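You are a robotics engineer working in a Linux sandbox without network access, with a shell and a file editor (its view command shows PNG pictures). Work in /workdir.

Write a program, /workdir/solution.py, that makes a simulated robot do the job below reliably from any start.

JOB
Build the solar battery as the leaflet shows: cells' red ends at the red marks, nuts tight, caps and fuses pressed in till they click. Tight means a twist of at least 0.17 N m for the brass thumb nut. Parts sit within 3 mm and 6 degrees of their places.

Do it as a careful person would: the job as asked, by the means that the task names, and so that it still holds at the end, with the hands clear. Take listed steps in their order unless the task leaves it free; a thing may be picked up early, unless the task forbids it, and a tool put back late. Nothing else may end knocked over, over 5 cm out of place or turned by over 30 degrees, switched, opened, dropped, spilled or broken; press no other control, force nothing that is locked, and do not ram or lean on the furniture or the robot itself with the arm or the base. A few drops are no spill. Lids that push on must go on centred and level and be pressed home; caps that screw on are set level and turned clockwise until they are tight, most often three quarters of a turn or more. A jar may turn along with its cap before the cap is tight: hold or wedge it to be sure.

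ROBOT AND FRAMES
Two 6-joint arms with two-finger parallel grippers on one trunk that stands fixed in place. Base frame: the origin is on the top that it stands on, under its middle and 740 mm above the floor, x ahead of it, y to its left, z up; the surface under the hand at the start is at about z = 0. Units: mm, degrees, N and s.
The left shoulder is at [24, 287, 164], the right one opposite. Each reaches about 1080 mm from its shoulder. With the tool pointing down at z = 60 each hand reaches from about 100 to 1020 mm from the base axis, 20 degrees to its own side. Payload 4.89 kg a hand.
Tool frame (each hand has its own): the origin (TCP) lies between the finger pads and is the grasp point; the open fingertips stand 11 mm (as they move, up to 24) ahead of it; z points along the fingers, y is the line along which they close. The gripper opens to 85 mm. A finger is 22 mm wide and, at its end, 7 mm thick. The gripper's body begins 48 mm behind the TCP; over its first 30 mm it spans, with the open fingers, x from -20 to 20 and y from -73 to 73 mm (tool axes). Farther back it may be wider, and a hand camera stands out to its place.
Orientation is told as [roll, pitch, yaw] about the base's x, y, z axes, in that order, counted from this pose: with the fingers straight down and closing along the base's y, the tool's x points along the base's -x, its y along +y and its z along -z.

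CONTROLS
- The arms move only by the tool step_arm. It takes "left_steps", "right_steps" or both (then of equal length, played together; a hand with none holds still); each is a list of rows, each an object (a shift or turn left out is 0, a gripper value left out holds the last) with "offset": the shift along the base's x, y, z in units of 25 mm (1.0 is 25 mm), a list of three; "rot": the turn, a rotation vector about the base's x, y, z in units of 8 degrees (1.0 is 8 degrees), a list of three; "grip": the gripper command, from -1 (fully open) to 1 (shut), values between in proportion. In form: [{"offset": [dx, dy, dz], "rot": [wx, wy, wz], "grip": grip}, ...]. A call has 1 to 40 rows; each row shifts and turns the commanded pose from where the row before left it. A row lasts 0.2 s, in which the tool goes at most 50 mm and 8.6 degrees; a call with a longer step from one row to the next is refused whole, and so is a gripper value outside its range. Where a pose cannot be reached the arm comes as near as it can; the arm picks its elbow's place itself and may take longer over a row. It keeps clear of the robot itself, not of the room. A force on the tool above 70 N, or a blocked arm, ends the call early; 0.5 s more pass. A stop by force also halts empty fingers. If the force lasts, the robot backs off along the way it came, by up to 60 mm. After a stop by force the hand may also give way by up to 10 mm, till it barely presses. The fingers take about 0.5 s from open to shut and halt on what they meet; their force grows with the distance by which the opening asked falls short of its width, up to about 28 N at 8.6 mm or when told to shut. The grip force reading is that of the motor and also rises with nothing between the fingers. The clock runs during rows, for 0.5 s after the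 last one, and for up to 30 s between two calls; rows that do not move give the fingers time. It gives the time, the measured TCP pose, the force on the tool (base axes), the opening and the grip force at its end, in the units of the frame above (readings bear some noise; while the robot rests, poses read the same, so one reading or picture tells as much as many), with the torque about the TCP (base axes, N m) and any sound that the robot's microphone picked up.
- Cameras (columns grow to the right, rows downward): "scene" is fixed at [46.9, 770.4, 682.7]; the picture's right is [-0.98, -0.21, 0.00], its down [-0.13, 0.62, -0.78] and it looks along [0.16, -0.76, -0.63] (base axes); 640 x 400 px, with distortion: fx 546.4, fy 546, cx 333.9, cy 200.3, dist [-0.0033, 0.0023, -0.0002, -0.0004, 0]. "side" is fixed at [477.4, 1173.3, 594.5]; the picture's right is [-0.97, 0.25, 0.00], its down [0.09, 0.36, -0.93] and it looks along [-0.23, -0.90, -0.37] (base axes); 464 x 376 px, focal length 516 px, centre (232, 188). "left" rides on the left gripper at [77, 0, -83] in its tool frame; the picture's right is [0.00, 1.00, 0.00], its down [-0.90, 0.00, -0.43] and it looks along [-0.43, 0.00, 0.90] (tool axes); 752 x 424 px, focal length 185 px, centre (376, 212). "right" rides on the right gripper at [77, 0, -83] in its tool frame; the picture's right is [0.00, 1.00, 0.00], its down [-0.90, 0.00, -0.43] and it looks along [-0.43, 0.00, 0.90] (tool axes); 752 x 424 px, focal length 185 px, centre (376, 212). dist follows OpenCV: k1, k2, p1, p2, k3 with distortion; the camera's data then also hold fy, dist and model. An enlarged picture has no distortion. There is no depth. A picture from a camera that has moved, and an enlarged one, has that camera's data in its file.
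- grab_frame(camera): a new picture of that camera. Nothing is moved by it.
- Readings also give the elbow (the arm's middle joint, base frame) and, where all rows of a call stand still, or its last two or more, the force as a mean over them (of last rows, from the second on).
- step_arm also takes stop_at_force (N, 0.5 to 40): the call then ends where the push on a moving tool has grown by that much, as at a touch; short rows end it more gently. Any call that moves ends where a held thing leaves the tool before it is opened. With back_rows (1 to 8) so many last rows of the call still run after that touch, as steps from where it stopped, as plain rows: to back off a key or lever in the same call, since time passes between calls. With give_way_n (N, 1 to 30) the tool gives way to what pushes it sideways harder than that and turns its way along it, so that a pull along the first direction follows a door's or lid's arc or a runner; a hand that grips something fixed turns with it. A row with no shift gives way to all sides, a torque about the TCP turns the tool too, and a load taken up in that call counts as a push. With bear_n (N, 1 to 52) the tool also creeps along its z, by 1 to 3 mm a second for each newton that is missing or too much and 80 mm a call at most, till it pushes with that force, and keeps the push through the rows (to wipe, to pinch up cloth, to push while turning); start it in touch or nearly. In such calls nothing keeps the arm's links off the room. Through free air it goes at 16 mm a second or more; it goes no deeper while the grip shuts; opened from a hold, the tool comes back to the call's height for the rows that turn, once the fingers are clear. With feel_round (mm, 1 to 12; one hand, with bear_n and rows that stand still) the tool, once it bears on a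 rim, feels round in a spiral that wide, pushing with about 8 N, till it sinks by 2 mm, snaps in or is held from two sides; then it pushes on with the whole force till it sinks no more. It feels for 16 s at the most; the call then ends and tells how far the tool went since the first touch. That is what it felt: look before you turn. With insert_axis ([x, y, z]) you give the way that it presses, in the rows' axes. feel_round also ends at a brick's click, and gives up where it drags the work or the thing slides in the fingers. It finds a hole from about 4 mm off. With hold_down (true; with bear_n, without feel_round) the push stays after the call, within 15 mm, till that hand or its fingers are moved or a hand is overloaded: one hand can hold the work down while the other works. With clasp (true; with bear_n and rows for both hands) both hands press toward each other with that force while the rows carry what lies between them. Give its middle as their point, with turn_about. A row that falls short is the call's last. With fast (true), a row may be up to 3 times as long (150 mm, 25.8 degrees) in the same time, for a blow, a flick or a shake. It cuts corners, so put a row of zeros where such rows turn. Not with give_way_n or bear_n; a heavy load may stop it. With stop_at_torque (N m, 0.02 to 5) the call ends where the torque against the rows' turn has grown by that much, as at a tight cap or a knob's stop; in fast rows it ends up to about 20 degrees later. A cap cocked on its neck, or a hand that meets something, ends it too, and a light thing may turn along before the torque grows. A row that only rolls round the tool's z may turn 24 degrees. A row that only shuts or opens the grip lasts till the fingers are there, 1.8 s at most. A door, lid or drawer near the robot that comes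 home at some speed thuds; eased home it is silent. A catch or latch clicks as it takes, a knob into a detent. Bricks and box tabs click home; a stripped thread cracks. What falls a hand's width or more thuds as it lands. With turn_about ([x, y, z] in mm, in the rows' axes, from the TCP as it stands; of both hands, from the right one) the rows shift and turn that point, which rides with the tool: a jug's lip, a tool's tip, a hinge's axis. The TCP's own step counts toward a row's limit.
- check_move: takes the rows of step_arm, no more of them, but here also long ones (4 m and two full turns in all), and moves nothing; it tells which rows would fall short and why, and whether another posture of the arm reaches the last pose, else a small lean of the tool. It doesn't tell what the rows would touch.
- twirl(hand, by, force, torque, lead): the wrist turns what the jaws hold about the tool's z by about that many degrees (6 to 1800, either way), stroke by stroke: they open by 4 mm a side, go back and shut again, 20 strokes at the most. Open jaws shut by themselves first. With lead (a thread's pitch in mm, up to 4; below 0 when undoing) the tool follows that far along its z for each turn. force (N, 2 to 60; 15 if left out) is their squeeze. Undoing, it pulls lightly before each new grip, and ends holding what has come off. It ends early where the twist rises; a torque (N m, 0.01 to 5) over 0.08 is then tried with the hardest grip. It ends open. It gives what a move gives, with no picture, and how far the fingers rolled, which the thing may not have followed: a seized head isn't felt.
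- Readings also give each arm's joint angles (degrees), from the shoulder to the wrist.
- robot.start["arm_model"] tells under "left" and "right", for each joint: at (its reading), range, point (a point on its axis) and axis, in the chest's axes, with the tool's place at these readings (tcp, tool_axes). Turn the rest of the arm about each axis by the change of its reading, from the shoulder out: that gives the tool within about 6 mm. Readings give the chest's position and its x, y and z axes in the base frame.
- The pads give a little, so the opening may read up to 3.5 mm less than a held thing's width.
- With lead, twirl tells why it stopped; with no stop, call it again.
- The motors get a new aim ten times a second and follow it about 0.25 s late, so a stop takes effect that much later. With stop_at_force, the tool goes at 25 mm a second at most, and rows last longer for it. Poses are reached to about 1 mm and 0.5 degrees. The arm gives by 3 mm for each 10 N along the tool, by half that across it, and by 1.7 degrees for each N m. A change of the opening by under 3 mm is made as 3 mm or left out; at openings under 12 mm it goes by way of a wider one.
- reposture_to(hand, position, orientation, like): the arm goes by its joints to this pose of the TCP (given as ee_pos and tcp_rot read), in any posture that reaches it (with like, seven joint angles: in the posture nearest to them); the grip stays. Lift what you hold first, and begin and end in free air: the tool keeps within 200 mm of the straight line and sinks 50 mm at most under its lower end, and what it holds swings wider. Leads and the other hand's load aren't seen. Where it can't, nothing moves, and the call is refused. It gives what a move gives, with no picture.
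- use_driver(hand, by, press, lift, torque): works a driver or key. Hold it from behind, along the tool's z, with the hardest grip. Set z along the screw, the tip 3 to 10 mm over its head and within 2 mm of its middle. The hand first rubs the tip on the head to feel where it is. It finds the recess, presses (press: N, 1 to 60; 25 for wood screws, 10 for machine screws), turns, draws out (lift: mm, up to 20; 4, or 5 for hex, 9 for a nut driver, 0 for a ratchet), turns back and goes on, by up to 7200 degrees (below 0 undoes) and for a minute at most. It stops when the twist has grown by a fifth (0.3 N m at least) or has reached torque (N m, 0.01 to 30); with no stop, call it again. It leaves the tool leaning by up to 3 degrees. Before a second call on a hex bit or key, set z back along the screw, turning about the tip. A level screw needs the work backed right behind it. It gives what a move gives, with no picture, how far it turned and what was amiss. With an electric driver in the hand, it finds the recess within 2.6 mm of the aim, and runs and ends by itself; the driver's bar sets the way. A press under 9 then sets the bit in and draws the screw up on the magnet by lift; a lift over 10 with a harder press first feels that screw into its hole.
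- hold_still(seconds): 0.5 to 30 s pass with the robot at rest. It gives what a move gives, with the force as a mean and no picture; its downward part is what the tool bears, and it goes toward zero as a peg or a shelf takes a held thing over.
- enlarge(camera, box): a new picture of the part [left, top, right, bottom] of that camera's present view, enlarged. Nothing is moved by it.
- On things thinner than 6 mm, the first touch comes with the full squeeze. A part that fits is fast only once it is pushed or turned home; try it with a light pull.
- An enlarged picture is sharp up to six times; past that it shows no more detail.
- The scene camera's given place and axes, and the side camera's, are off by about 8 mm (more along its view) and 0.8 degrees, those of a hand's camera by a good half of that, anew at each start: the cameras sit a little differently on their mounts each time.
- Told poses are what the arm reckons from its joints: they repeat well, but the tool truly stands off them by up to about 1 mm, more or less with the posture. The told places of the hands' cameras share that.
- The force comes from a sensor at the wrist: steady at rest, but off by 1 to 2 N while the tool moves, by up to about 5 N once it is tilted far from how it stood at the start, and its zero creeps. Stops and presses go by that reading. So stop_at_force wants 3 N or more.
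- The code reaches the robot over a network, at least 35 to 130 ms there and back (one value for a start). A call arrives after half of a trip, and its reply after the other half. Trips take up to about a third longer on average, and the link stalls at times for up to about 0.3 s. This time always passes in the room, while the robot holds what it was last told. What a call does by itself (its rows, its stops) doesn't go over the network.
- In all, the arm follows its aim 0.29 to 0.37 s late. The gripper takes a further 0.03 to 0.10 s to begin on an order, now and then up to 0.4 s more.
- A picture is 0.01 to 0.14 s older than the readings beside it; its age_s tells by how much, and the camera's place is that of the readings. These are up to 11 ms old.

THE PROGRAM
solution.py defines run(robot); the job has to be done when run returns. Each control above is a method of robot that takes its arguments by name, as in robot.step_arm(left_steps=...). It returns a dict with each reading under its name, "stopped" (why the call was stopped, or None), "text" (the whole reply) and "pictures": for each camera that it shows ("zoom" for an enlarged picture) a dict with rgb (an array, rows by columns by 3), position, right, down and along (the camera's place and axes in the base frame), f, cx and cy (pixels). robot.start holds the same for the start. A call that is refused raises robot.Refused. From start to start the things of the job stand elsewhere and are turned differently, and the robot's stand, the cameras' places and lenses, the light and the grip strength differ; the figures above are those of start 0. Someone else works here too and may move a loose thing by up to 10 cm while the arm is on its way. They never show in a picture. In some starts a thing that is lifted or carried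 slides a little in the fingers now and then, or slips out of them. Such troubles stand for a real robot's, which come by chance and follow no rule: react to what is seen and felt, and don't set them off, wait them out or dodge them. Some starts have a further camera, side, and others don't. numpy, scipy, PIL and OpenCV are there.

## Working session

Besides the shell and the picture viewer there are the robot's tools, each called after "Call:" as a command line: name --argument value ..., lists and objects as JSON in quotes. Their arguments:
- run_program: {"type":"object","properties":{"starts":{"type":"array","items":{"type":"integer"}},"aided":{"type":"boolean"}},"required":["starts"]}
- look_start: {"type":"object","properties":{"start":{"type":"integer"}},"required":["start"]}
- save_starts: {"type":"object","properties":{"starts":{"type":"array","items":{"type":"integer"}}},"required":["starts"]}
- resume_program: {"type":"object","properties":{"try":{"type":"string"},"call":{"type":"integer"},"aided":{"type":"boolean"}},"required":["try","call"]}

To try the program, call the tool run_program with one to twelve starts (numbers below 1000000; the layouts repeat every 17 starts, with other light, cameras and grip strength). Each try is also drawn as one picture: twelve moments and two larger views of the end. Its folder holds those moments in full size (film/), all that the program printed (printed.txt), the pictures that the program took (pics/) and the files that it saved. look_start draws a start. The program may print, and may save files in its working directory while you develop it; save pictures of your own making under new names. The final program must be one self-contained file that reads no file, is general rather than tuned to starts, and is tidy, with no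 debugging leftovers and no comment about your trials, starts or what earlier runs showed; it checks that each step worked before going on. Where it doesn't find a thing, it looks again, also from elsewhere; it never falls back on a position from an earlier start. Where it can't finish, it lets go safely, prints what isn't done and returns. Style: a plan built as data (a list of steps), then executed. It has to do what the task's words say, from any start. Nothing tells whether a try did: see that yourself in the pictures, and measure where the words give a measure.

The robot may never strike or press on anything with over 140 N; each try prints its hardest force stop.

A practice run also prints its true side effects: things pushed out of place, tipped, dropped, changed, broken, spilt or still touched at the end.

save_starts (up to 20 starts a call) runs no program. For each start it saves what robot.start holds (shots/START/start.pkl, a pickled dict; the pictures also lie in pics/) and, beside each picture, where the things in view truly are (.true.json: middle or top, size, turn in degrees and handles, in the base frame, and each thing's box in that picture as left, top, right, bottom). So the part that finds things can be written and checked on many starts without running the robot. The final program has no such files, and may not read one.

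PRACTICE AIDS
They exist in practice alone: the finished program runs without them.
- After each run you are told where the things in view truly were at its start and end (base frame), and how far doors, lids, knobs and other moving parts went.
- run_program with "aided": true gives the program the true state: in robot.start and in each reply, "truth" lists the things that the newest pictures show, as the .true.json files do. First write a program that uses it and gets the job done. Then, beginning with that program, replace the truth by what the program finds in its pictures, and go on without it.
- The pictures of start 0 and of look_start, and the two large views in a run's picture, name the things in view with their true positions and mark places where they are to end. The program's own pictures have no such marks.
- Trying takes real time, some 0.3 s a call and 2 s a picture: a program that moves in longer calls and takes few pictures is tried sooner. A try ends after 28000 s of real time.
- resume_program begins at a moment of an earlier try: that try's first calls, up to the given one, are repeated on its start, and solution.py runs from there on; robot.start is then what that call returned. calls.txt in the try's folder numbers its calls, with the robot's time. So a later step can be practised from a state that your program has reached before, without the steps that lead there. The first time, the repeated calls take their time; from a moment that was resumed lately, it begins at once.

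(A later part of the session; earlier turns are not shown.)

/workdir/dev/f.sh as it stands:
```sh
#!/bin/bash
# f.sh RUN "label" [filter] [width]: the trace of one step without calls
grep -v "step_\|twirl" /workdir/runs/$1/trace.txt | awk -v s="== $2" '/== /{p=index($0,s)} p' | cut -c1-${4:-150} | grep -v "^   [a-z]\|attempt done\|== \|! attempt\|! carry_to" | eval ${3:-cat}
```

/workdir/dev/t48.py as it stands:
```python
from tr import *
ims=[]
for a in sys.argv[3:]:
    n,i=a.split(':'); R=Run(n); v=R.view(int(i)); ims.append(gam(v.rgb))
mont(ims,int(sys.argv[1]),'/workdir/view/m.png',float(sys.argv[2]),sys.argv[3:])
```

```bash
cd /workdir; cat dev/src/40_room.py
```

```text
# ---------------------------------------------------------------- room to move

class Relief:
    """The height of things over a patch of the table, also when they are thickened by some margins."""

    def __init__(self, things, low, high, pitch, margins):
        self.low, self.pitch = np.array(low[:2], float), pitch
        self.shape = np.ceil((np.array(high[:2]) - self.low) / pitch).astype(int)
        heights = np.zeros(self.shape, np.float32)
        for thing in things:
            back = inverse(thing.pose)
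            for solid in thing.part.solids:
                cells = self.cells(apply(thing.pose, solid.corners))
                (x0, y0), (x1, y1) = cells.min(0), cells.max(0) + 1
                if solid.half[2] > PAINT and x1 - x0 > 1 and y1 - y0 > 1:
                    places = np.moveaxis(np.mgrid[x0:x1, y0:y1, :1][..., 0], 0, -1) * pitch + [*self.low, 500]
                    drop = cast([solid], apply(back, places), np.broadcast_to(-back[:3, 2], places.shape))[0]
                    heights[x0:x1, y0:y1] = np.maximum(heights[x0:x1, y0:y1], 500 - drop)
        sizes = [2 * round(margin / pitch) + 1 for margin in margins]
        self.levels = [cv2.dilate(heights, cv2.getStructuringElement(cv2.MORPH_ELLIPSE, (size, size))) for size in sizes]

    def cells(self, points):
        return np.clip(np.rint((points[..., :2] - self.low) / self.pitch).astype(int), 0, self.shape - 1)

    def headroom(self, points):
        """For each margin, how far the points lie above the things."""
        cells = self.cells(points)
        flat = cells[..., 0] * self.shape[1] + cells[..., 1]
        return np.array([points[..., 2] - level.ravel()[flat] for level in self.levels])


class Table:
    """What a survey shows besides the parts: where the table is bare, the trays and the leaflet."""
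    PITCH = 4

    def __init__(self, views):
        self.grid = np.moveaxis(np.mgrid[0:700:self.PITCH, -1100:1300:self.PITCH, 6:7][..., 0], 0, -1).astype(float)
        self.refresh(views)
        self.leaflet, self.back = [], 560
        behind_trays = self.grid[..., 0] > min([tray.corners[:, 0].max() for tray in self.trays], default=450)
        strips = self.patches(self.seen(views, "paper", (1, 88)) * behind_trays, 1000)
        for patch in sorted(strips, key=lambda strip: strip[:, 0].min())[:1]:
            self.back, sides = patch[:, 0].min(), (patch[:, 1].min(), patch[:, 1].max())
            sheet = Part("leaflet", [box("paper", (300, np.ptp(sides) + 20, 8), 150, 0, -4)])
            self.leaflet = [Thing(sheet, shift(self.back, np.mean(sides)) @ turn(Y, -50))]

    def refresh(self, views):
        """Notes where the table is bare and where the trays stand."""
        self.elbow_room = self.PITCH * cv2.distanceTransform(self.seen(views, "table", (1, 1)), cv2.DIST_L2, 3)
        self.trays = []
        for patch in self.patches(self.seen(views, "wood", (5, 5)), 8000):
            (x, y), (length, width), angle = cv2.minAreaRect(patch.astype(np.float32))
            solids = [box("any", (length, width, 6))]
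            solids += [box("any", (5, width + 2, 10.5), side * (length - 3) / 2) for side in (-1, 1)]
            solids += [box("any", (length + 2, 5, 10.5), 0, side * (width - 3) / 2) for side in (-1, 1)]
            if not self.level(x * X + y * Y):
                self.trays.append(Thing(Part("tray", solids), shift(x, y) @ turn(Z, angle)))

    @property
    def fixtures(self):
        return self.trays + self.leaflet

    def seen(self, views, colour, least):
        """Where some view shows the colour, in patches of at least that many cells each way."""
        mask = np.uint8(np.max([view.likeness_at(self.grid, colour) > 0.5 for view in views], 0))
        mask = cv2.morphologyEx(mask, cv2.MORPH_CLOSE, np.ones((3, 3)))
        return cv2.morphologyEx(mask, cv2.MORPH_OPEN, np.ones(least))

    def patches(self, mask, least_area):
        _, labels, stats, _ = cv2.connectedComponentsWithStats(np.uint8(mask))
        areas = stats[1:, cv2.CC_STAT_AREA] * self.PITCH ** 2
        return [self.grid[labels == index + 1][:, :2] for index in np.argsort(-areas) if areas[index] > least_area]

    def level(self, point):
        """The height of the tray or of the table under a point."""
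        return 6 * any(fills(tray, point * [1, 1, 0] + 3 * Z) for tray in self.trays)

    def free_spots(self, thing, others, goal):
        """Places, some way apart, where the thing would have the bare table to itself, each with a cost."""
        spots, room = self.grid[::5, ::5].reshape(-1, 3) * [1, 1, 0], self.elbow_room[::5, ::5].ravel()
        for other in others:
            local = apply(inverse(other.pose), spots + other.centre * Z) - other.part.centre
            apart = norm(np.maximum(abs(local) - np.ptp(other.part.corners, axis=0) / 2, 0))
            room = np.minimum(room, apart - 0.4 * other.corners[:, 2].max())
        room, away = room - thing.part.radius, norm(spots - thing.centre)
        usable = (spots[:, 0] > 100) & (spots[:, 0] < self.back - 20) & (room > 15) & (away > 50)
        costs = (np.maximum(50 - room, 0) + np.maximum(180 - spots[:, 0], 0)) / 25 + away / 800 + norm(spots - goal) / 250
        chosen = []
        for index in np.flatnonzero(usable)[np.argsort(costs[usable])]:
            if len(chosen) < 10 and all(norm(spots[index] - place) > 90 for place, _ in chosen):
                chosen.append((spots[index], costs[index]))
        return chosen


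class Room:
    """Where the arms may go: clear of themselves, the walls and the fixed cameras. While one works, the other stands aside."""
    STANDS = ((65, 380), (95, 300), (45, 330), (30, 400), (15, 400), (0, 400), (-15, 400))
    UNDER_SHOULDER = ((150, 165, 195, 225), (70, 88, 112, 999))

    def __init__(self, robot, arms):
        self.arms = arms
        self.cameras = np.array([picture["position"] for name, picture in robot.start["pictures"].items()
                                 if name in ("scene", "side")])
        self.sides = (min(arms[1].pose[1, 3] - 470, -520), max(arms[0].pose[1, 3] + 250, 900))
        self.stands = {}
        self.mind([])

    def mind(self, things):
        """Notes how far each arm may swing outward before its shoulder meets one of the things, and where it can stand aside."""
        points = np.vstack([0 * X] + [edge_points(thing) for thing in things])
        for arm in self.arms:
            out = (points - arm.root)[:, :2] * [1, arm.side]
            out = out[points[:, 2] > np.interp(norm(out), *self.UNDER_SHOULDER)]
            arm.most_swing = 60 + np.degrees(np.arctan2(out[:, 1], out[:, 0])).min(initial=180)
            stands = np.array([shift(*arm.root[:2]) @ turn(Z, arm.side * swing) @ shift(reach, -arm.side * arm.wrist_offset, 270)
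                               @ turn(Z, -arm.side * swing / 2) @ TOOL_DOWN for swing, reach in self.STANDS])
            free = arm.posture(stands)[2] & (self.leeway(arm, arm.balls(stands)) >= 5)
            self.stands[arm] = stands[free][:3] if free.any() else stands[-1:]

    def other(self, arm):
        return self.arms[arm is self.arms[0]]

    def leeway(self, arm, balls):
        """For each pose, how far the arm is from coming too near itself or the room."""
        limb, radii = balls[:, LIMB, :3], balls[:, LIMB, 3]
        return np.min([gaps(balls[:, HAND], balls[:, TRUNK]) - 20,
                       (limb[..., 1] - radii).min(1) - self.sides[0], self.sides[1] - (limb[..., 1] + radii).max(1),
                       730 - (limb[..., 0] + radii).max(1),
                       (norm(limb[..., :2] - [-40, 0]) - radii).min(1) - 35,
                       (norm(limb[:, :, None] - self.cameras).min(2) - radii).min(1) - 70], 0)

    def passing(self, arm, balls):
        """For each stand of the other arm and each pose, how far the arm is from coming too near it."""
        other = self.other(arm)
        return np.array([gaps(balls[:, OUTER], stand) - 28 for stand in other.balls(self.stands[other])])

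    def strain(self, arm, tools):
        """A cost for each tool pose: small where the arm is at ease, infinite where it can't or mustn't be."""
        angles, corners, in_reach = arm.posture(tools)
        balls = arm.balls(tools)
        room = np.minimum(self.leeway(arm, balls), self.passing(arm, balls).max(0))
        cost = (np.clip(1 - room / 30, 0, 1) + np.clip(3 - room / 2, 0, 3) + np.clip(abs(angles[:, 3]) - 140, 0, 30) / 60
                + np.clip(norm(corners[:, -1] - arm.root) - 680, 0, 200) / 150)
        for tool, penalty in arm.shunned:
            along = (norm(tools[:, :3, 3] - tool[:3, 3]) < 20) & (angle_between(tools[:, :3, 2], tool[:3, 2]) < 10)
            cost += np.where(along, np.where(angle_between(tools[:, :3, 0], tool[:3, 0]) < 25, penalty, min(penalty / 5, 2)), 0)
        return np.where(in_reach & (room > 0), cost, np.inf)

    def way(self, arm, start, end):
        """Poses that lead from start to end, if need be by a bow round the arm's own column or away from the wall."""
        direct = arm.path(start, end)
        middle = direct[len(direct) // 2 - 1]
        outward = unit((middle[:3, 3] - arm.root) * [1, 1, 0])
        vias = [shift(*bow * outward) @ middle for bow in (0, -60, 60, -130, 130, -220)]
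        ways = np.array([arm.path(start, via, 6) + arm.path(via, end, 6) for via in vias])
        return ways[np.isinf(self.strain(arm, ways.reshape(-1, 4, 4))).reshape(len(ways), -1).sum(1).argmin()]

    def stand_for(self, arm, tools):
        """The stand at which the other arm leaves the most room for these poses."""
        other = self.other(arm)
        room = np.minimum(self.passing(arm, arm.balls(np.array(tools))).min(1), 25)
        return self.stands[other][np.argmax(room + [4 * other.is_at(stand) for stand in self.stands[other]])]


# ---------------------------------------------------------------- choosing grips

def tip_height(tools, openings):
    """The height of the fingertips' lowest corner at each tool pose."""
    across, closing, along, height = np.moveaxis(tools[..., 2, :], -1, 0)
    return height + fingertip(openings) * along - 11 * abs(across) - (openings / 2 + 7) * abs(closing)


@functools.lru_cache(None)
def grips_of(part):
    """Ways to hold a part: the tool's poses in the part's frame, the widths, and costs for the poorer holds.

    A round face is held only where the pads reach well past its middle; else it would be squeezed out.
    """
    grips = []
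    for number, pinch in enumerate(part.pinches):
        faces, closing = pinch.faces, np.eye(3)[pinch.axis]
        width, area = 2 * faces.half[pinch.axis], 4 * faces.half.prod() / faces.half[pinch.axis]
        face = np.insert(list(itertools.product(np.linspace(-0.95, 0.95, 20), repeat=2)), pinch.axis, 0, 1) * faces.half
        face[:, 1] *= 2.5 / faces.half[1] if faces.round else 1
        pads = np.array(list(itertools.product(np.linspace(-11, 11, 7), (-width / 2 - 3, width / 2 + 3), (0, -4, -8, -12, -16))))
        turns = [(turn(Z, spin), np.eye(4)) for spin in range(0, 360, 15)] if faces.round else \
            [(np.eye(4), turn(Z, spin)) for spin in (0, 180)]
        pitch = 2 if faces.round or area > 500 else 1
        for slant in range(0, 360, 15):
            along = apply(turn(closing, slant), -X if pinch.axis == 2 else -Z)
            axes, extent = np.c_[np.cross(closing, along), closing, along], abs(along) @ faces.half
            offsets = np.arange(-10, 11, 2.5 * pitch) if slant % 90 else [0]
            depths = np.arange(4.5, np.clip(2 * extent - 1.9, 7, 17), pitch)
            tips = np.array([(offset, 0, depth - extent) for offset in offsets for depth in depths])
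            relative = face @ axes - tips[:, None]
            held = (relative[..., 2] < 0) & (abs(relative[..., 0]) < 11)
            if faces.round:
                held = np.tile(held.reshape(-1, 20, 20).all(1), 20)
            hold = held.mean(1) * area
            costs = (3 * np.maximum(1 - hold / min(0.7 * area, 300), 0) + 0.3 * number + pinch.risk
                     + abs(held @ face @ axes[:, 0]) / np.maximum(held.sum(1), 1) / 8)
            points = faces.centre + (tips[:, None] + pads) @ axes.T
            free = ((part.corners - faces.centre) @ along).min() > tips[:, 2] - 48
            for solid in part.solids:
                free &= (abs(points - solid.centre) > solid.half + 1.5).any(2).all(1)
            for index in np.flatnonzero(free & (hold > min(45, 0.4 * area))):
                tool = pose(faces.centre + axes @ (tips[index] - fingertip(width) * Z), axes)
                grips += [(before @ tool @ after, width, costs[index]) for before, after in turns]
    return tuple(np.array(each) for each in zip(*grips))


def edge_points(thing):
    return apply(thing.pose, np.vstack([solid_edges(solid, 999 * X, 2)[0] for solid in thing.part.solids]))


@functools.lru_cache(None)
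def hand_points(opening):
    solids = gripper(opening).solids
    return np.vstack([solid_edges(solid, 999 * X, 5)[0] for solid in solids] + [gripper(opening).corners])


def pokes(point, opening, slants):
    """Tool poses with the fingertips at a point; at a slant, it is their lower edge that is there."""
    return np.array([shift(*point) @ turn(Z, yaw) @ turn(Y, slant) @ TOOL_DOWN @ shift(11 * np.sign(slant), 0, -fingertip(opening))
                     for slant in slants for yaw in range(0, 360, 15)])


def spokes(tool, lengths):
    """No shift, and level shifts of these lengths in eight directions about the tool."""
    closing = unit(tool[:3, 1] * [1, 1, 0])
    return [0 * X] + [length * apply(turn(Z, heading), closing) for length in lengths for heading in range(0, 360, 45)]


def leans(tools):
    return angle_between(tools[..., :3, 2], -Z)


@dataclass
class Carry:
    """How a thing is taken and where it goes.

    grip: the tool's pose in the thing's frame. staged: it goes to the table.
    """
    cost: float
    arm: Arm
    grip: np.ndarray
    width: float
    opening: float
    target: np.ndarray = None
    staged: bool = False

    @property
    def holds(self):
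        return self.arm.width > self.width - 5


class Surroundings:
    """The things that a hand has to keep clear of, and what it costs to be among them."""
    STEEPEST = 62
    RELEASE = 5
    CLEARANCE = 18

    def __init__(self, room, things):
        self.room, self.things = room, things
        self.coarse = Relief(things, (-100, -1200), (900, 1400), 6, (45,))
        self.top = 22 + max([100] + [thing.corners[:, 2].max() for thing in things if thing.part.name != "leaflet"])

    def close_up(self, point):
        return Relief(self.things, point - 260, point + 260, 1, (1.4, 3, 7))

    def lifted(self, tools, load=None):
        """The tool poses raised, if need be, until the hand and its load (points in the tool's frame) clear everything."""
        points = apply_each(tools, np.vstack([gripper(30).corners] + ([] if load is None else [load])))
        tools = tools.copy()
        tools[:, 2, 3] += np.maximum(np.maximum(self.top - points[..., 2], 10 - self.coarse.headroom(points)[0]).max(1), 0)
        return tools

    def low_way(self, arm, end, floor, back):
        """Poses that take the arm's load to the pose end, or just above it, so that it has little way to fall.

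        The load keeps close above the things under it, but no lower than floor. It goes round the high ones,
        by a shift at each end of the way and a bow between, and stays in front of x = back.
        """
        relief = Relief(self.things, (-100, -1200), (900, 1400), 4, (12,))
        direct = np.array([arm.aim] * 8 + arm.path(arm.aim, end, 22) + [end] * 8)
        held = apply_each(direct, arm.load)
        points = np.hstack([held, apply_each(direct, hand_points(round(arm.width))[::3])])
        bottoms, index = held[..., 2].min(1), np.arange(len(direct))[:, None]
        leaving, arriving = np.interp(index, (0, 7, 29), (0, 1, 0)), np.interp(index, (7, 29, 37), (0, 1, 0))
        sideways = unit(np.cross(Z, end[:3, 3] - arm.aim[:3, 3]))
        options = []
        for out, into, bow in itertools.product(spokes(arm.aim, (110, 200)), spokes(end, (100, 150)), (0, -300, 300)):
            shifts = leaving * out + arriving * into + leaving * arriving * bow * sideways
            needed = maximum_filter1d(bottoms + self.CLEARANCE - relief.headroom(points + shifts[:, None])[0].min(1), 3)
            shifts[:, 2] = np.maximum(needed, max(floor, bottoms.min())) - bottoms
            shifts[[0, -1], 2] = np.maximum(shifts[[0, -1], 2], 0)
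            risks = 0.5 + (np.maximum(needed, floor) / 35) ** 2 + 15 * (held[..., 0].max(1) + shifts[:, 0] > back)
            options.append((risks @ norm(np.diff(direct[:, :3, 3] + shifts, axis=0, prepend=direct[:1, :3, 3])), shifts))
        allowed, best = min(self.room.strain(arm, direct[[0, -1]]).max(), 2) + 0.7, (np.inf, None)
        for risk, shifts in sorted(options, key=lambda option: option[0]):
            if risk < best[0]:
                way = direct.copy()
                way[:, :3, 3] += shifts
                way[:, 2, 3] += maximum_filter1d(np.maximum(-self.wrist_room(arm, way), 0), 3)
                excess = np.clip(self.room.strain(arm, way) - allowed, 0, 20).sum()
                best = min(best, (risk + 1000 * excess, way), key=lambda option: option[0])
        return best[1]

    def wrist_room(self, arm, tools):
        wrist = arm.balls(tools)[:, WRIST]
        return (self.coarse.headroom(wrist)[0] - wrist[..., 3]).min(1)

    def arm_cost(self, arm, tools, load=None):
        cost = np.maximum(self.room.strain(arm, tools), self.room.strain(arm, self.lifted(tools, load)))
        cost += np.interp(leans(tools), (0, 45, 60), (0, 1.8, 4))
        return np.where((self.wrist_room(arm, tools) > 0) & (leans(tools) < self.STEEPEST), cost, np.inf)

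    @staticmethod
    def hand_cost(relief, tools, openings):
        points = np.vstack([hand_points(round(opening)) for opening in openings])
        touches = np.hstack([relief.headroom(apply_each(some, points)).min(-1) < 1
                             for some in np.array_split(tools, 1 + len(tools) // 100)])
        return np.where(touches[0], np.inf, 0.9 * touches[1] + 0.4 * touches[2])

    def takes(self, thing, arms, grips, widths, costs):
        """Ways to take the thing with these grips, the cheapest first."""
        tools, floor = thing.pose @ grips, np.clip(thing.corners[:, 2].min(), 0, 6)
        usable = np.flatnonzero((leans(tools) < self.STEEPEST) & (abs(tools[:, 2, 1]) < 0.6)
                                & (tip_height(tools, widths) > floor + 1) & (widths < 80))
        relief = self.close_up(thing.centre)
        found = []
        for width in set(widths[usable]):
            some = usable[widths[usable] == width]
            by_arm = [self.arm_cost(arm, tools[some]) + costs[some] + 0.1 * abs(tools[some, 2, 1]) * 57 for arm in arms]
            worth_it = np.argsort(np.min(by_arm, 0))[:min(600, np.isfinite(np.min(by_arm, 0)).sum())]
            if not len(worth_it):
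                continue
            openings = [min(width + extra, 85) for extra in (16, 8)]
            by_opening = np.array([self.hand_cost(relief, tools[some[worth_it]], (width, opening)) + extra_cost
                                   for opening, extra_cost in zip(openings, (0, 0.5))])
            for arm, arm_costs in zip(arms, by_arm):
                found += [Carry(cost, arm, grips[index], width, openings[choice]) for cost, index, choice
                          in zip(arm_costs[worth_it] + by_opening.min(0), some[worth_it], by_opening.argmin(0))
                          if np.isfinite(cost)]
        return sorted(found, key=lambda carry: carry.cost)

    def with_target(self, part, carry, targets, relief, extra=0.0):
        """The carry with the cheapest of the targets."""
        tools = targets @ carry.grip
        costs = self.arm_cost(carry.arm, tools, apply(inverse(carry.grip), part.corners)) + extra
        costs = costs + abs(carry.arm.posture(tools)[0][:, 3]) / 900
        near = np.argsort(costs)[:24]
        costs = costs[near] + self.hand_cost(relief, tools[near], (carry.width + self.RELEASE,))
        return dataclasses.replace(carry, cost=carry.cost + costs.min(), target=targets[near[costs.argmin()]])

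    def to_seat(self, thing, seat, arms):
        """The cheapest way to carry the thing straight to its seat, or None."""
        targets, relief = seat @ turns_of(thing.part), self.close_up(seat[:3, 3])
        grips, widths, costs = grips_of(thing.part)
        suit = (leans(grips) < self.STEEPEST) & (abs(grips[:, 2, 1]) < 0.1) & (tip_height(grips, widths) > 1)
        takes = self.takes(thing, arms, grips[suit], widths[suit], costs[suit])
        best = None
        for arm in arms:
            for carry in [each for each in takes if each.arm is arm][:40]:
                if best is None or carry.cost < best.cost - 0.15:
                    carry = self.with_target(thing.part, carry, targets, relief)
                    best = carry if carry.cost < (best.cost if best else np.inf) else best
        return best

    def to_open(self, thing):
        """How to drag a thing by its top to where it can be gripped: the arm, its pose on the thing and the shift; or None.

        A thing that stands on edge is dragged so that it tips onto its underside.
        """
        relief, outline = self.close_up(thing.centre), edge_points(thing)
        clearance = cv2.distanceTransform(np.uint8(relief.levels[0] < max(outline[:, 2].min(), 0) + 3), cv2.DIST_L2, 3)

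        def tipping(move):
            downward = -unit(move) @ thing.pose[:3, 2]
            return thing.on_edge * (2 * downward ** 2 + downward)

        ends = []
        for heading in range(0, 360, 15):
            track = np.outer(np.arange(0, 151, 5), apply(turn(Z, heading), X))
            room = clearance[tuple(np.moveaxis(relief.cells(outline + track[:, None]), -1, 0))]
            free = np.logical_and.accumulate(np.diff((room == 0).sum(1), prepend=len(outline)) <= 0)
            ends += [(min(room[index].min(), 30) - index / 2, track[index]) for index in np.flatnonzero(free)[4:]]
        moves = []
        for _, move in sorted(ends, key=lambda end: -end[0] - 30 * tipping(end[1])):
            if len(moves) < 8 and all(norm(move - other) > 25 for other in moves):
                moves.append(move)
        height = outline[:, 2].max()
        top = outline[outline[:, 2] > height - 3].mean(0) * [1, 1, 0] + height * Z
        options = [(np.inf, None)]
        for move in moves:
            tools = pokes(top + 3 * unit(move), 0, (0, -2, 2, -15, 15, -30, 30, -45, 45))
            onward = self.takes(Thing(thing.part, shift(*move) @ thing.pose), self.room.arms, *grips_of(thing.part))
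            hand = np.max([self.hand_cost(relief, shift(*share * move) @ tools, (0,)) for share in (0, 0.3, 0.65, 1)], 0)
            extra = (onward[0].cost if onward else CHANCE.uniform(15, 18)) + norm(move) / 100 - 8 * tipping(move)
            for arm in self.room.arms:
                costs = hand + np.maximum(self.arm_cost(arm, tools), self.arm_cost(arm, shift(*move) @ tools))
                options.append((costs.min() + extra, (arm, tools[costs.argmin()], move)))
        return min(options, key=lambda option: option[0])[1]

    def awkwardness(self, frames):
        """For poses of a thing on the table, what it would cost to take it from the side of its top."""
        top = frames[0, :3, 2] * [1, 1, 0]
        lean = shift(z=25) @ turn(np.cross(Z, top), 45) @ turn(Z, np.degrees(np.arctan2(top[1], top[0])))
        tools = frames @ pose(rotation=frames[0, :3, :3].T) @ lean
        return np.min([self.arm_cost(arm, tools @ turn(Z, spin) @ TOOL_DOWN)
                       for arm in self.room.arms for spin in (0, 180)], 0).clip(0, 8)

    def to_table(self, thing, rest, spots):
        """Ways to take the thing and set it down in that pose on one of the spots, the cheapest first."""
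        rests = rest @ turns_of(thing.part)

        def rest_for(grips, widths):
            """The pose that suits each grip, raised if the fingertips would else be in the table."""
            frames = rests[np.argmin(grips[:, :3, 2] @ rests[:, 2, :3].T + 2 * abs(grips[:, :3, 1] @ rests[:, 2, :3].T), -1)]
            drops = np.maximum(1.5 - tip_height(frames @ grips, widths), 0)
            frames[:, 2, 3] += drops
            return frames, drops

        grips, widths, costs = grips_of(thing.part)
        frames, drops = rest_for(grips, widths)
        suit = (leans(frames @ grips) < self.STEEPEST) & (abs((frames @ grips)[:, 2, 1]) < 0.35) & (drops < 6)
        takes = self.takes(thing, self.room.arms, grips[suit], widths[suit], (costs + drops / 3)[suit])
        takes = [carry for arm in self.room.arms for carry in [each for each in takes if each.arm is arm][:2]]
        carries = []
        for place, extra in spots if takes else ():
            relief = Relief(self.things, place - 200, place + 200, 3, (3, 6, 12))
            places = np.array([shift(*place) @ turn(Z, spin) for spin in range(0, 360, 30)])
            extra = extra + self.awkwardness(places @ rest) / 2
            carries.append(min((self.with_target(thing.part, carry, places @ rest_for(carry.grip[None], carry.width)[0], relief, extra)
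                                for carry in takes), key=lambda carry: carry.cost))
        return sorted((dataclasses.replace(carry, staged=True) for carry in carries if np.isfinite(carry.cost)),
                      key=lambda carry: carry.cost)
```

```bash
cd /workdir/dev; python3 t48.py 3 0.6 033_start161:126 033_start161:127 033_start161:146 033_start161:163 033_start161:164 033_start161:153; tail -5 ../runs/033_start161/printed.txt
```

```text
guard: the guard is not where it was
guard: the guard is not where it was
[c1224] FAILED guard
The battery is built.
[c1226] real 4505 cpu 969 MB 248 robot 2651.70
```

View /workdir/view/m.png

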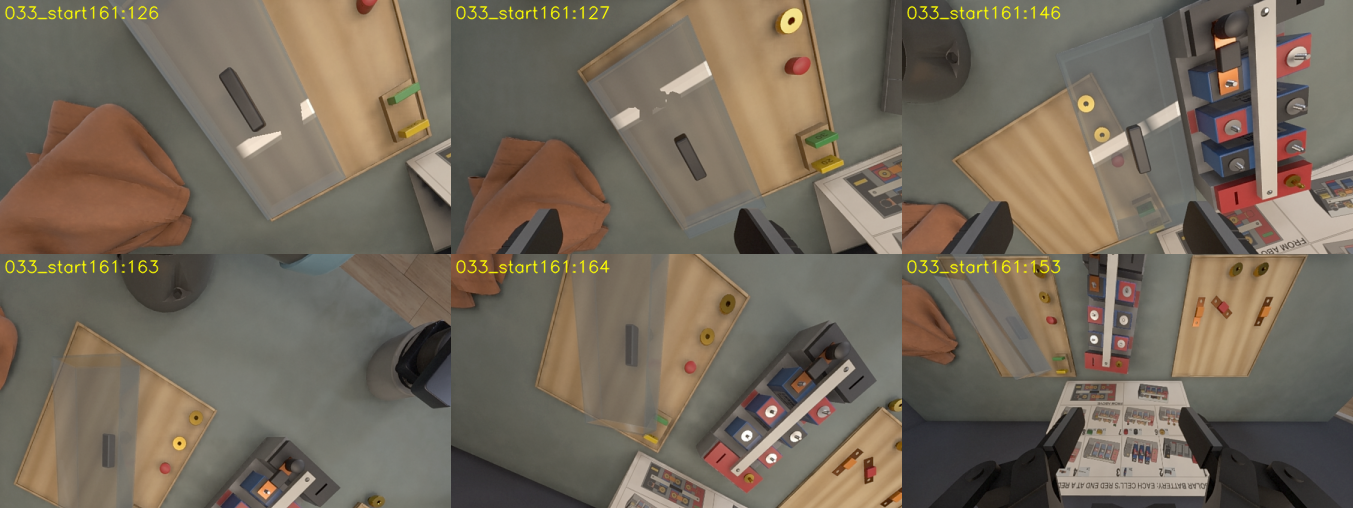

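```bash
cd /workdir/runs; for r in $(ls | grep -E '^0(1[5-9]|2[0-9]|3[0-3])_'); do if grep -q "seek guard" $r/trace.txt 2>/dev/null; then echo "$r inject=$(grep -c INJECT $r/trace.txt) $(grep -c 'FAILED guard' $r/trace.txt)"; grep -A6 "seek guard" $r/trace.txt | grep -v "step_\|twirl" | grep "seek guard" | cut -c1-120; fi; done; cat ../dev/trace.py | sed -n 1,200p | grep -n -i -A25 "inject" | head -70
```

```text
025_start3 inject=14 1
[c1666 v379]   seek guard(348.5,-31.0,164.5 t0 y-27 q0.84)
025_start6 inject=15 1
[c1690 v407]   seek guard(258.0,42.3,165.7 t0 y27 q0.87)
025_start8 inject=10 1
[c1181 v275]   seek guard(380.5,39.8,165.7 t0 y-8 q0.93)
026_start135 inject=0 0
[c431 v94]   seek guard(271.8,-311.1,162.5 t1 y28 q0.79)
[c644 v134]   seek guard(292.6,-317.6,112.5 t0 y38 q0.81)
026_start136 inject=0 0
[c540 v98]   seek guard(365.1,-423.1,128.8 t0 y0 q0.83)
028_start160 inject=23 1
[c1801 v366]   seek guard(533.6,244.0,153.5 t0 y-90 q0.94)
028_start162 inject=15 1
[c1510 v310]   seek guard(306.7,41.3,160.2 t0 y-4 q0.81)
028_start163 inject=19 1
[c2030 v450]   seek guard(262.2,-219.4,159.5 t0 y86 q0.93)
028_start164 inject=21 1
[c2834 v613]   seek guard(240.6,-61.1,158.4 t0 y90 q0.80)
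[c2905 v632]   seek guard(239.1,-59.8,157.5 t0 y90 q0.85)
028_start165 inject=18 0
[c2311 v424]   seek guard(294.1,-41.2,158.6 t0 y91 q0.90)
[c2493 v473]   seek guard(295.4,-39.4,159.7 t0 y91 q0.83)
028_start166 inject=21 1
[c1798 v393]   seek guard(329.9,-10.2,161.4 t0 y-20 q0.87)
028_start167 inject=18 0
[c1542 v321]   seek guard(367.2,-150.5,64.6 t0 y-0 q0.82)
[c1572 v328]   seek guard(240.0,77.4,127.6 t0 y90 q0.83)
028_start168 inject=23 0
[c2208 v520]   seek guard(262.7,-111.5,65.1 t0 y100 q0.91)
[c2278 v539]   seek guard(284.0,-83.1,135.4 t0 y-80 q0.86)
028_start169 inject=17 1
[c1671 v335]   seek guard(178.8,-55.9,158.0 t0 y92 q0.77)
[c1704 v342]   seek guard(309.4,-58.6,163.2 t0 y92 q0.82)
028_start170 inject=22 0
[c2033 v398]   seek guard(193.1,-31.3,158.1 t0 y83 q0.89)
[c2104 v417]   seek guard(250.6,-61.7,162.7 t1 y9 q0.92)
030_start181 inject=0 0
[c876 v179]   seek guard(365.3,-424.8,64.5 t0 y0 q0.96)
033_start160 inject=6 0
[c447 v98]   seek guard(311.0,-20.3,76.5 t0 y-29 q0.93)
[c477 v105]   seek guard(236.9,135.3,64.1 t0 y99 q0.95)
033_start161 inject=5 1
[c575 v129]   seek guard(319.9,-233.1,159.2 t0 y-9 q0.89)
[c647 v149]   seek guard(343.2,-91.9,158.0 t0 y171 q0.88)
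033_start162 inject=6 0
[c781 v149]   seek guard(372.2,-252.5,70.5 t0 y-2 q0.81)
[c858 v170]   seek guard(371.7,-259.5,66.8 t1 y178 q0.83)
033_start163 inject=5 0
[c460 v109]   seek guard(262.6,-51.6,157.4 t0 y-86 q0.81)
[c492 v116]   seek guard(223.3,-51.4,65.6 t0 y94 q0.84)
[c513 v121]   seek guard(225.0,-47.9,66.0 t1 y95 q0.88)
033_start164 inject=3 0
[c319 v74]   seek guard(365.3,-568.1,65.2 t1 y0 q0.80)
[c349 v81]   seek guard(359.3,-280.2,75.2 t3 y4 q0.88)
033_start165 inject=5 1
[c466 v114]   seek guard(369.5,-54.0,158.5 t0 y89 q0.79)
033_start166 inject=5 0
[c448 v105]   seek guard(351.4,-369.1,65.3 t0 y-7 q0.89)
[c472 v110]   seek guard(357.9,-259.9,158.3 t0 y-9 q0.88)
033_start168 inject=6 1
[c516 v110]   seek guard(199.2,-203.4,77.2 t0 y100 q0.88)
[c589 v130]   seek guard(383.8,-63.7,157.4 t0 y100 q0.73)
033_start169 inject=4 0
[c892 v117]   seek guard(173.2,-60.2,112.0 t0 y92 q0.92)
[c917 v122]   seek guard(177.6,-55.6,158.7 t0 y92 q0.89)
[c943 v127]   seek guard(178.5,-55.9,89.3 t0 y92 q0.92)
76:        P('  INJECT', at, left[0])
77-        for i in range(0, len(rows), 40): arm.step(rows[i:i + 40], stop_at_force=30)
78-        arm.aim, arm.landings = arm.pose, 1
79-        arm.grip(0)
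80-        raise Trouble('what was held has slipped out')
81-    return _move(arm, tools, pace, **k)
82-Job.carry_to, Arm.follow = _ct, _mv
83-_recover, _install = Job.put_back, Job.install
84-def _rec(j):
85-    _T['recovering'] = True
86-    try: return _recover(j)
87-    finally: _T['recovering'] = False
88-def _ins(j, s):
89-    r = _install(j, s)
90-    if not r and 'DEV_DROP' in globals(): P('FAILED', s.label, out=True); j.put_back(); return s.part is not CELL
91-    return r
92-Job.put_back, Job.install = _rec, _ins
93-_run, _init = run, Job.__init__
94-def _ji(self, robot): _T['job'] = self; _init(self, robot)
95-Job.__init__ = _ji
96-def run(robot):
97-    if 'DEV_STEPS' in globals(): PLAN[:] = [PLAN[i] for i in DEV_STEPS]
98-    try: _run(robot)
99-    except BaseException:
100-        P(traceback.format_exc()[-1500:], out=True)
101-    finally:
```

```bash
cd /workdir/runs; for r in $(ls | grep -E '^0(23|27|30)_'); do echo "$r: $(grep 'seek ' $r/trace.txt | grep -v 'seek done' | sed -E 's/.*seek ([a-z ]*)\(([^ ]*) .*/\1@\2/' | tr '\n' ';')"; done
```

```text
023_start120: 
023_start121: 
023_start123: 
023_start124: 
023_start125: 
023_start127: 
023_start128: 
023_start129: 
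023_start131: 
023_start132: 
023_start133: 
023_start134: 
027_start148: cell@389.8,-111.8,99.9;
027_start149: 
027_start150: 
027_start151: black cap@230.7,3.4,47.8;
027_start152: 
027_start153: 
027_start154: 
027_start155: orange busbar@324.9,334.9,40.0;thumb nut@317.2,250.8,41.2;thumb nut@291.0,259.1,40.6;
027_start156: 
027_start157: 
027_start158: 
027_start159: thumb nut@490.3,62.9,38.0;
030_start172: 
030_start173: thumb nut@273.9,-250.4,38.9;thumb nut@180.2,-224.7,39.2;thumb nut@275.1,-251.1,38.7;thumb nut@224.6,146.3,39.5;thumb nut@226.8,126.8,66.8;
030_start174: 
030_start175: black busbar@449.1,295.4,35.2;black busbar@458.9,289.8,35.0;thumb nut@137.6,169.9,39.4;thumb nut@259.4,393.1,38.6;thumb nut@276.0,311.3,42.3;red cap@256.7,141.5,38.8;
030_start176: 
030_start177: 
030_start178: red busbar@431.5,82.7,34.5;red busbar@430.4,75.8,38.3;
030_start179: 
030_start180: 
030_start181: orange busbar@301.4,-85.2,97.7;thumb nut@210.8,-191.7,38.8;yellow fuse@200.3,-60.1,11.5;guard@365.3,-424.8,64.5;
030_start182: orange busbar@254.3,-8.1,35.6;thumb nut@284.8,-17.9,55.9;thumb nut@237.8,5.0,38.3;
030_start183: thumb nut@329.0,48.5,39.6;green fuse@387.4,86.9,34.1;
```

```bash
cd /workdir/dev; ./f.sh 033_start167 "black cap" cat 170 | head -50; echo ------; ./f.sh 033_start169 "black cap" cat 170 | head -90
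```

```text
[c384 v85]   inspect black cap(398.7,-94.9,14.9 t0 y10 q0.74) -> black cap(398.5,-95.4,14.7 t0 y16 q0.75) cpu1.1
[c384 v85]   choose left cost 0.46  lean 0.00 0.09 open 36.00 to [423.,-14.8,91.5] cpu0.4
[c390 v86]   picked black cap(398.7,-95.8,14.8 t0 y17 q0.85) w 19.90
[c392 v86]   INJECT 115.64 152.01
[c394 v86]   ! line_up what was held has slipped out
[c395 v86]   seek black cap(408.0,-69.9,98.8 t0 y16 q0.85)
[c404 v88]   inspect black cap(408.0,-69.9,19.3 t0 y16 q0.85) -> black cap(403.1,-81.9,15.2 t0 y1 q0.76) cpu1.2
[c404 v88]   seek done 14
[c412 v90]   inspect black cap(403.1,-81.9,15.2 t0 y1 q0.76) -> black cap(403.7,-82.2,14.4 t0 y-15 q0.88) cpu0.4
[c412 v90]   choose left cost 0.86  lean 0.01 0.09 open 36.00 to [423.,-14.8,91.5] cpu0.4
[c418 v91]   picked black cap(404.1,-81.6,14.6 t0 y-15 q0.56) w 19.90
[c420 v91]   INJECT 60.65 139.10
[c422 v91]   ! line_up what was held has slipped out
[c423 v91]   seek black cap(413.0,-54.0,116.9 t0 y-88 q0.56)
[c438 v95]   inspect black cap(413.0,-54.0,81.1 t0 y-88 q0.56) -> black cap(409.0,-58.2,13.7 t39 y150 q0.68) cpu7.2
[c438 v95]   seek done 14
[c444 v97]   inspect black cap(409.0,-58.2,13.7 t39 y150 q0.68) -> black cap(409.0,-57.7,14.7 t39 y150 q0.84) cpu0.3
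[c444 v97]   choose None
[c452 v97]   drag None black cap(489.0,-57.7,14.7 t39 y150 q0.84) cpu2.6
[c468 v101]   ! inspect the black cap is not where it was
[c502 v111] survey cpu25 base(390.2,90.5,50.7 t0 y-90 q0.69) back 540.00 3 
[c510 v113]   ! inspect the black cap is not where it was
[c548 v125] survey cpu35 base(390.5,90.5,50.6 t0 y-90 q0.69) back 540.00 3 
[c554 v127]   ! inspect the black cap is not where it was
[c588 v137] survey cpu28 base(390.1,90.7,50.7 t0 y-90 q0.69) back 540.00 3 
[c596 v139]   ! inspect the black cap is not where it was
[c636 v151] survey cpu19 base(390.3,90.2,50.6 t0 y-90 q0.69) back 540.00 3 
[c642 v153]   ! inspect the black cap is not where it was
[c676 v163] survey cpu25 base(390.3,90.6,50.7 t0 y-90 q0.69) back 540.00 3 
[c684 v165]   ! inspect the black cap is not where it was
[c722 v177] survey cpu37 base(390.4,90.4,50.7 t0 y-90 q0.69) back 540.00 3 
[c734 v181]   ! inspect the black cap is not where it was
[c768 v191] survey cpu30 base(390.0,90.5,50.7 t0 y-90 q0.69) back 540.00 3 
[c776 v193]   ! inspect the black cap is not where it was
[c816 v205] survey cpu24 base(390.3,90.4,50.7 t0 y-90 q0.69) back 540.00 3 
[c822 v207]   ! inspect the black cap is not where it was
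[c856 v217] survey cpu27 base(390.3,90.6,50.7 t0 y-90 q0.69) back 540.00 3 
[c864 v219]   ! inspect the black cap is not where it was
[c902 v231] survey cpu38 base(390.1,90.5,50.7 t0 y-90 q0.69) back 540.00 3 
[c908 v233]   ! inspect the black cap is not where it was
[c908 v233] FAILED black cap
------
[c225 v56]   inspect black cap(418.1,-244.0,14.1 t0 y-4 q0.68) -> black cap(418.4,-243.7,14.8 t0 y-22 q0.78) cpu1.3
[c225 v56]   choose right cost 0.88  lean 0.02 0.05 open 36.00 to [291.1,53.,91.3] cpu0.5
[c231 v57]   picked black cap(418.5,-243.6,14.8 t0 y-23 q0.76) w 19.50
[c233 v57]   INJECT 561.62 694.68
[c235 v57]   ! line_up what was held has slipped out
[c236 v57]   seek black cap(445.3,-45.9,38.8 t0 y-23 q0.76)
[c255 v63]   inspect black cap(445.3,-45.9,8.8 t0 y-23 q0.76) -> black cap(433.9,-130.4,8.5 t0 y-5 q0.84) cpu7.1
[c255 v63]   seek done 14
[c261 v65]   inspect black cap(433.9,-130.4,8.5 t0 y-5 q0.84) -> black cap(434.3,-130.3,8.9 t0 y-12 q0.84) cpu0.5
[c261 v65]   choose right cost 0.45  lean 0.02 0.05 open 36.00 to [291.1,53.,91.3] cpu0.5
[c267 v66]   picked black cap(434.5,-131.0,8.9 t0 y-13 q0.84) w 20.10
[c269 v66]   INJECT 157.99 597.95
[c271 v66]   ! line_up what was held has slipped out
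[c272 v66]   seek black cap(287.9,127.4,59.8 t0 y62 q0.84)
[c287 v70]   inspect black cap(287.9,127.4,14.8 t0 y62 q0.84) -> black cap(270.9,152.9,17.1 t180 y-30 q0.72) cpu2.1
[c287 v70]   seek done 14
[c293 v72]   inspect black cap(270.9,152.9,17.1 t180 y-30 q0.72) -> black cap(270.8,153.0,17.0 t180 y-20 q0.77) cpu1.0
[c293 v72]   choose left cost 9.12 staged lean 29.99 60.00 open 36.00 to [480.,31.3,13.] cpu0.9
[c299 v73]   picked black cap(270.9,153.7,16.8 t180 y-20 q0.72) w 18.90
[c312 v75]   inspect black cap(480.1,40.0,11.5 t90 y-0 q0.72) -> black cap(479.9,38.9,10.9 t90 y180 q0.86) cpu0.4
[c312 v75]   choose left cost 6.27  lean 45.06 45.01 open 36.00 to [291.1,53.,91.3] cpu5.8
[c318 v76]   picked black cap(480.2,38.5,10.9 t90 y178 q0.57) w 18.90
[c322 v77]   line_up base [0.1,-0.6,-0.,-0.1,-0.,0.] 0.62 inhand [0.6,0.1,0.1,0.,-0.1,-0.] 0.51 tool [278.2,64.4,117.9]
[c330 v78]   line_up base [-0.1,0.1,0.1,0.,0.,0.] 0.62 inhand [-2.,-0.1,-0.1,0.,-11.4,-0.] 0.67 tool [281.,61.7,119.8]
[c397 v80]   inspect black cap(480.2,38.3,13.0 t90 y178 q0.67) -> black cap(480.7,41.5,10.5 t90 y-180 q0.78) cpu1.0
[c397 v80]   choose right cost 6.27  lean 45.03 45.08 open 36.00 to [290.9,52.5,91.2] cpu4.9
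[c403 v81]   picked black cap(480.6,41.3,9.9 t91 y-180 q0.75) w 18.30
[c407 v82]   line_up base [-0.,0.3,-0.3,0.1,-0.,-0.2] 0.81 inhand [-3.6,0.,1.9,0.,-6.3,0.] 0.96 tool [304.9,67.3,119.3]
[c415 v83]   line_up base [0.2,-0.1,-0.1,-0.,-0.,0.1] 0.79 inhand [0.4,-0.1,0.1,-0.,-0.,-0.] 0.81 tool [304.9,67.5,118.8]
[c480 v85]   inspect black cap(481.0,40.6,10.2 t91 y180 q0.81) -> black cap(481.3,34.6,10.9 t90 y-179 q0.77) cpu0.9
[c480 v85]   choose right cost 6.26  lean 45.04 45.00 open 36.00 to [291.2,52.7,90.9] cpu4.9
[c486 v86]   picked black cap(480.8,34.2,9.8 t91 y-179 q0.72) w 18.30
[c490 v87]   line_up base [0.1,0.,0.3,0.,0.,0.] 0.77 inhand [-3.8,0.,1.9,0.,-7.3,0.] 0.94 tool [305.1,67.6,119.7]
[c498 v88]   line_up base [-0.3,-0.1,-0.3,-0.,0.,-0.1] 0.77 inhand [0.5,0.,0.,0.,-0.,0.] 0.83 tool [305.2,67.8,119.]
[c563 v90]   inspect black cap(481.0,33.9,10.0 t91 y-179 q0.83) -> black cap(481.6,27.7,10.4 t90 y-179 q0.79) cpu0.9
[c563 v90]   choose right cost 6.26  lean 45.04 45.01 open 36.00 to [291.1,52.7,90.9] cpu4.7
[c569 v91]   picked black cap(481.6,27.6,10.0 t91 y-179 q0.71) w 18.30
[c573 v92]   line_up base [-0.1,0.2,0.3,0.,-0.,-0.] 0.81 inhand [-3.8,-0.,2.1,-0.,-7.3,-0.] 0.95 tool [304.4,67.1,119.2]
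[c581 v93]   line_up base [0.4,-0.2,-0.,-0.,-0.,0.1] 0.76 inhand [-0.,-0.,0.,-0.,-0.,-0.] 0.80 tool [304.5,66.9,119.2]
[c646 v95]   inspect black cap(482.0,27.3,9.5 t91 y-179 q0.80) -> black cap(482.6,20.8,10.0 t90 y-178 q0.78) cpu1.0
[c646 v95]   choose right cost 6.26  lean 45.04 45.01 open 36.00 to [291.2,52.6,91.1] cpu5.0
[c652 v96]   picked black cap(483.0,20.7,9.8 t91 y-178 q0.73) w 18.30
[c656 v97]   line_up base [-0.3,0.3,-0.1,0.,0.,-0.1] 0.81 inhand [-3.5,0.,1.9,0.,-6.8,0.] 0.95 tool [304.6,67.3,119.8]
[c664 v98]   line_up base [0.2,-0.2,0.1,0.,-0.,0.1] 0.79 inhand [0.4,-0.1,0.,-0.,-0.,-0.] 0.78 tool [304.7,67.3,119.6]
[c720 v98]   seek black cap(479.3,100.4,40.1 t91 y-178 q0.78)
[c735 v102]   inspect black cap(479.3,100.4,10.2 t91 y-178 q0.78) -> black cap(481.6,79.3,9.7 t85 y-170 q0.82) cpu2.3
[c735 v102]   seek done 14
[c741 v104]   inspect black cap(481.6,79.3,9.7 t85 y-170 q0.82) -> black cap(481.5,80.0,11.0 t90 y-171 q0.85) cpu0.4
[c741 v104]   choose right cost 6.27  lean 45.06 45.00 open 36.00 to [291.2,52.7,91.1] cpu5.6
[c749 v105]   picked black cap(481.6,79.7,10.1 t91 y-171 q0.70) w 18.30
[c753 v106]   line_up base [-0.2,0.2,-0.,-0.,0.,-0.] 0.81 inhand [-3.2,0.1,1.9,0.,-6.4,0.] 0.89 tool [304.5,67.2,119.3]
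[c761 v107]   line_up base [0.1,-0.2,-0.2,-0.,-0.,-0.] 0.80 inhand [0.4,-0.,0.,-0.,-0.,-0.] 0.82 tool [304.8,67.2,118.9]
[c826 v109]   inspect black cap(482.5,79.1,10.1 t91 y-171 q0.82) -> black cap(484.3,73.0,11.0 t90 y-170 q0.70) cpu1.1
[c826 v109]   choose left cost 6.27  lean 44.98 45.04 open 36.00 to [291.2,52.7,90.8] cpu5.4
[c834 v110]   picked black cap(483.0,72.7,11.0 t90 y-172 q0.86) w 20.10
[c838 v111]   line_up base [-0.2,-0.2,0.4,-0.1,0.,0.1] 0.64 inhand [-0.2,0.1,0.,-0.,-0.1,0.] 0.74 tool [277.4,65.2,117.5]
[c846 v112]   line_up base [0.5,-0.2,0.4,-0.,-0.,0.] 0.62 inhand [-0.,0.1,0.,0.,-0.2,-0.] 0.73 tool [277.8,64.9,117.9]
[c872 v114]   check [-0.,-0.,0.3,-0.,-0.,-0.] 0.79 base [-0.3,0.4,-0.6,0.1,-0.,-0.1] 0.77
```

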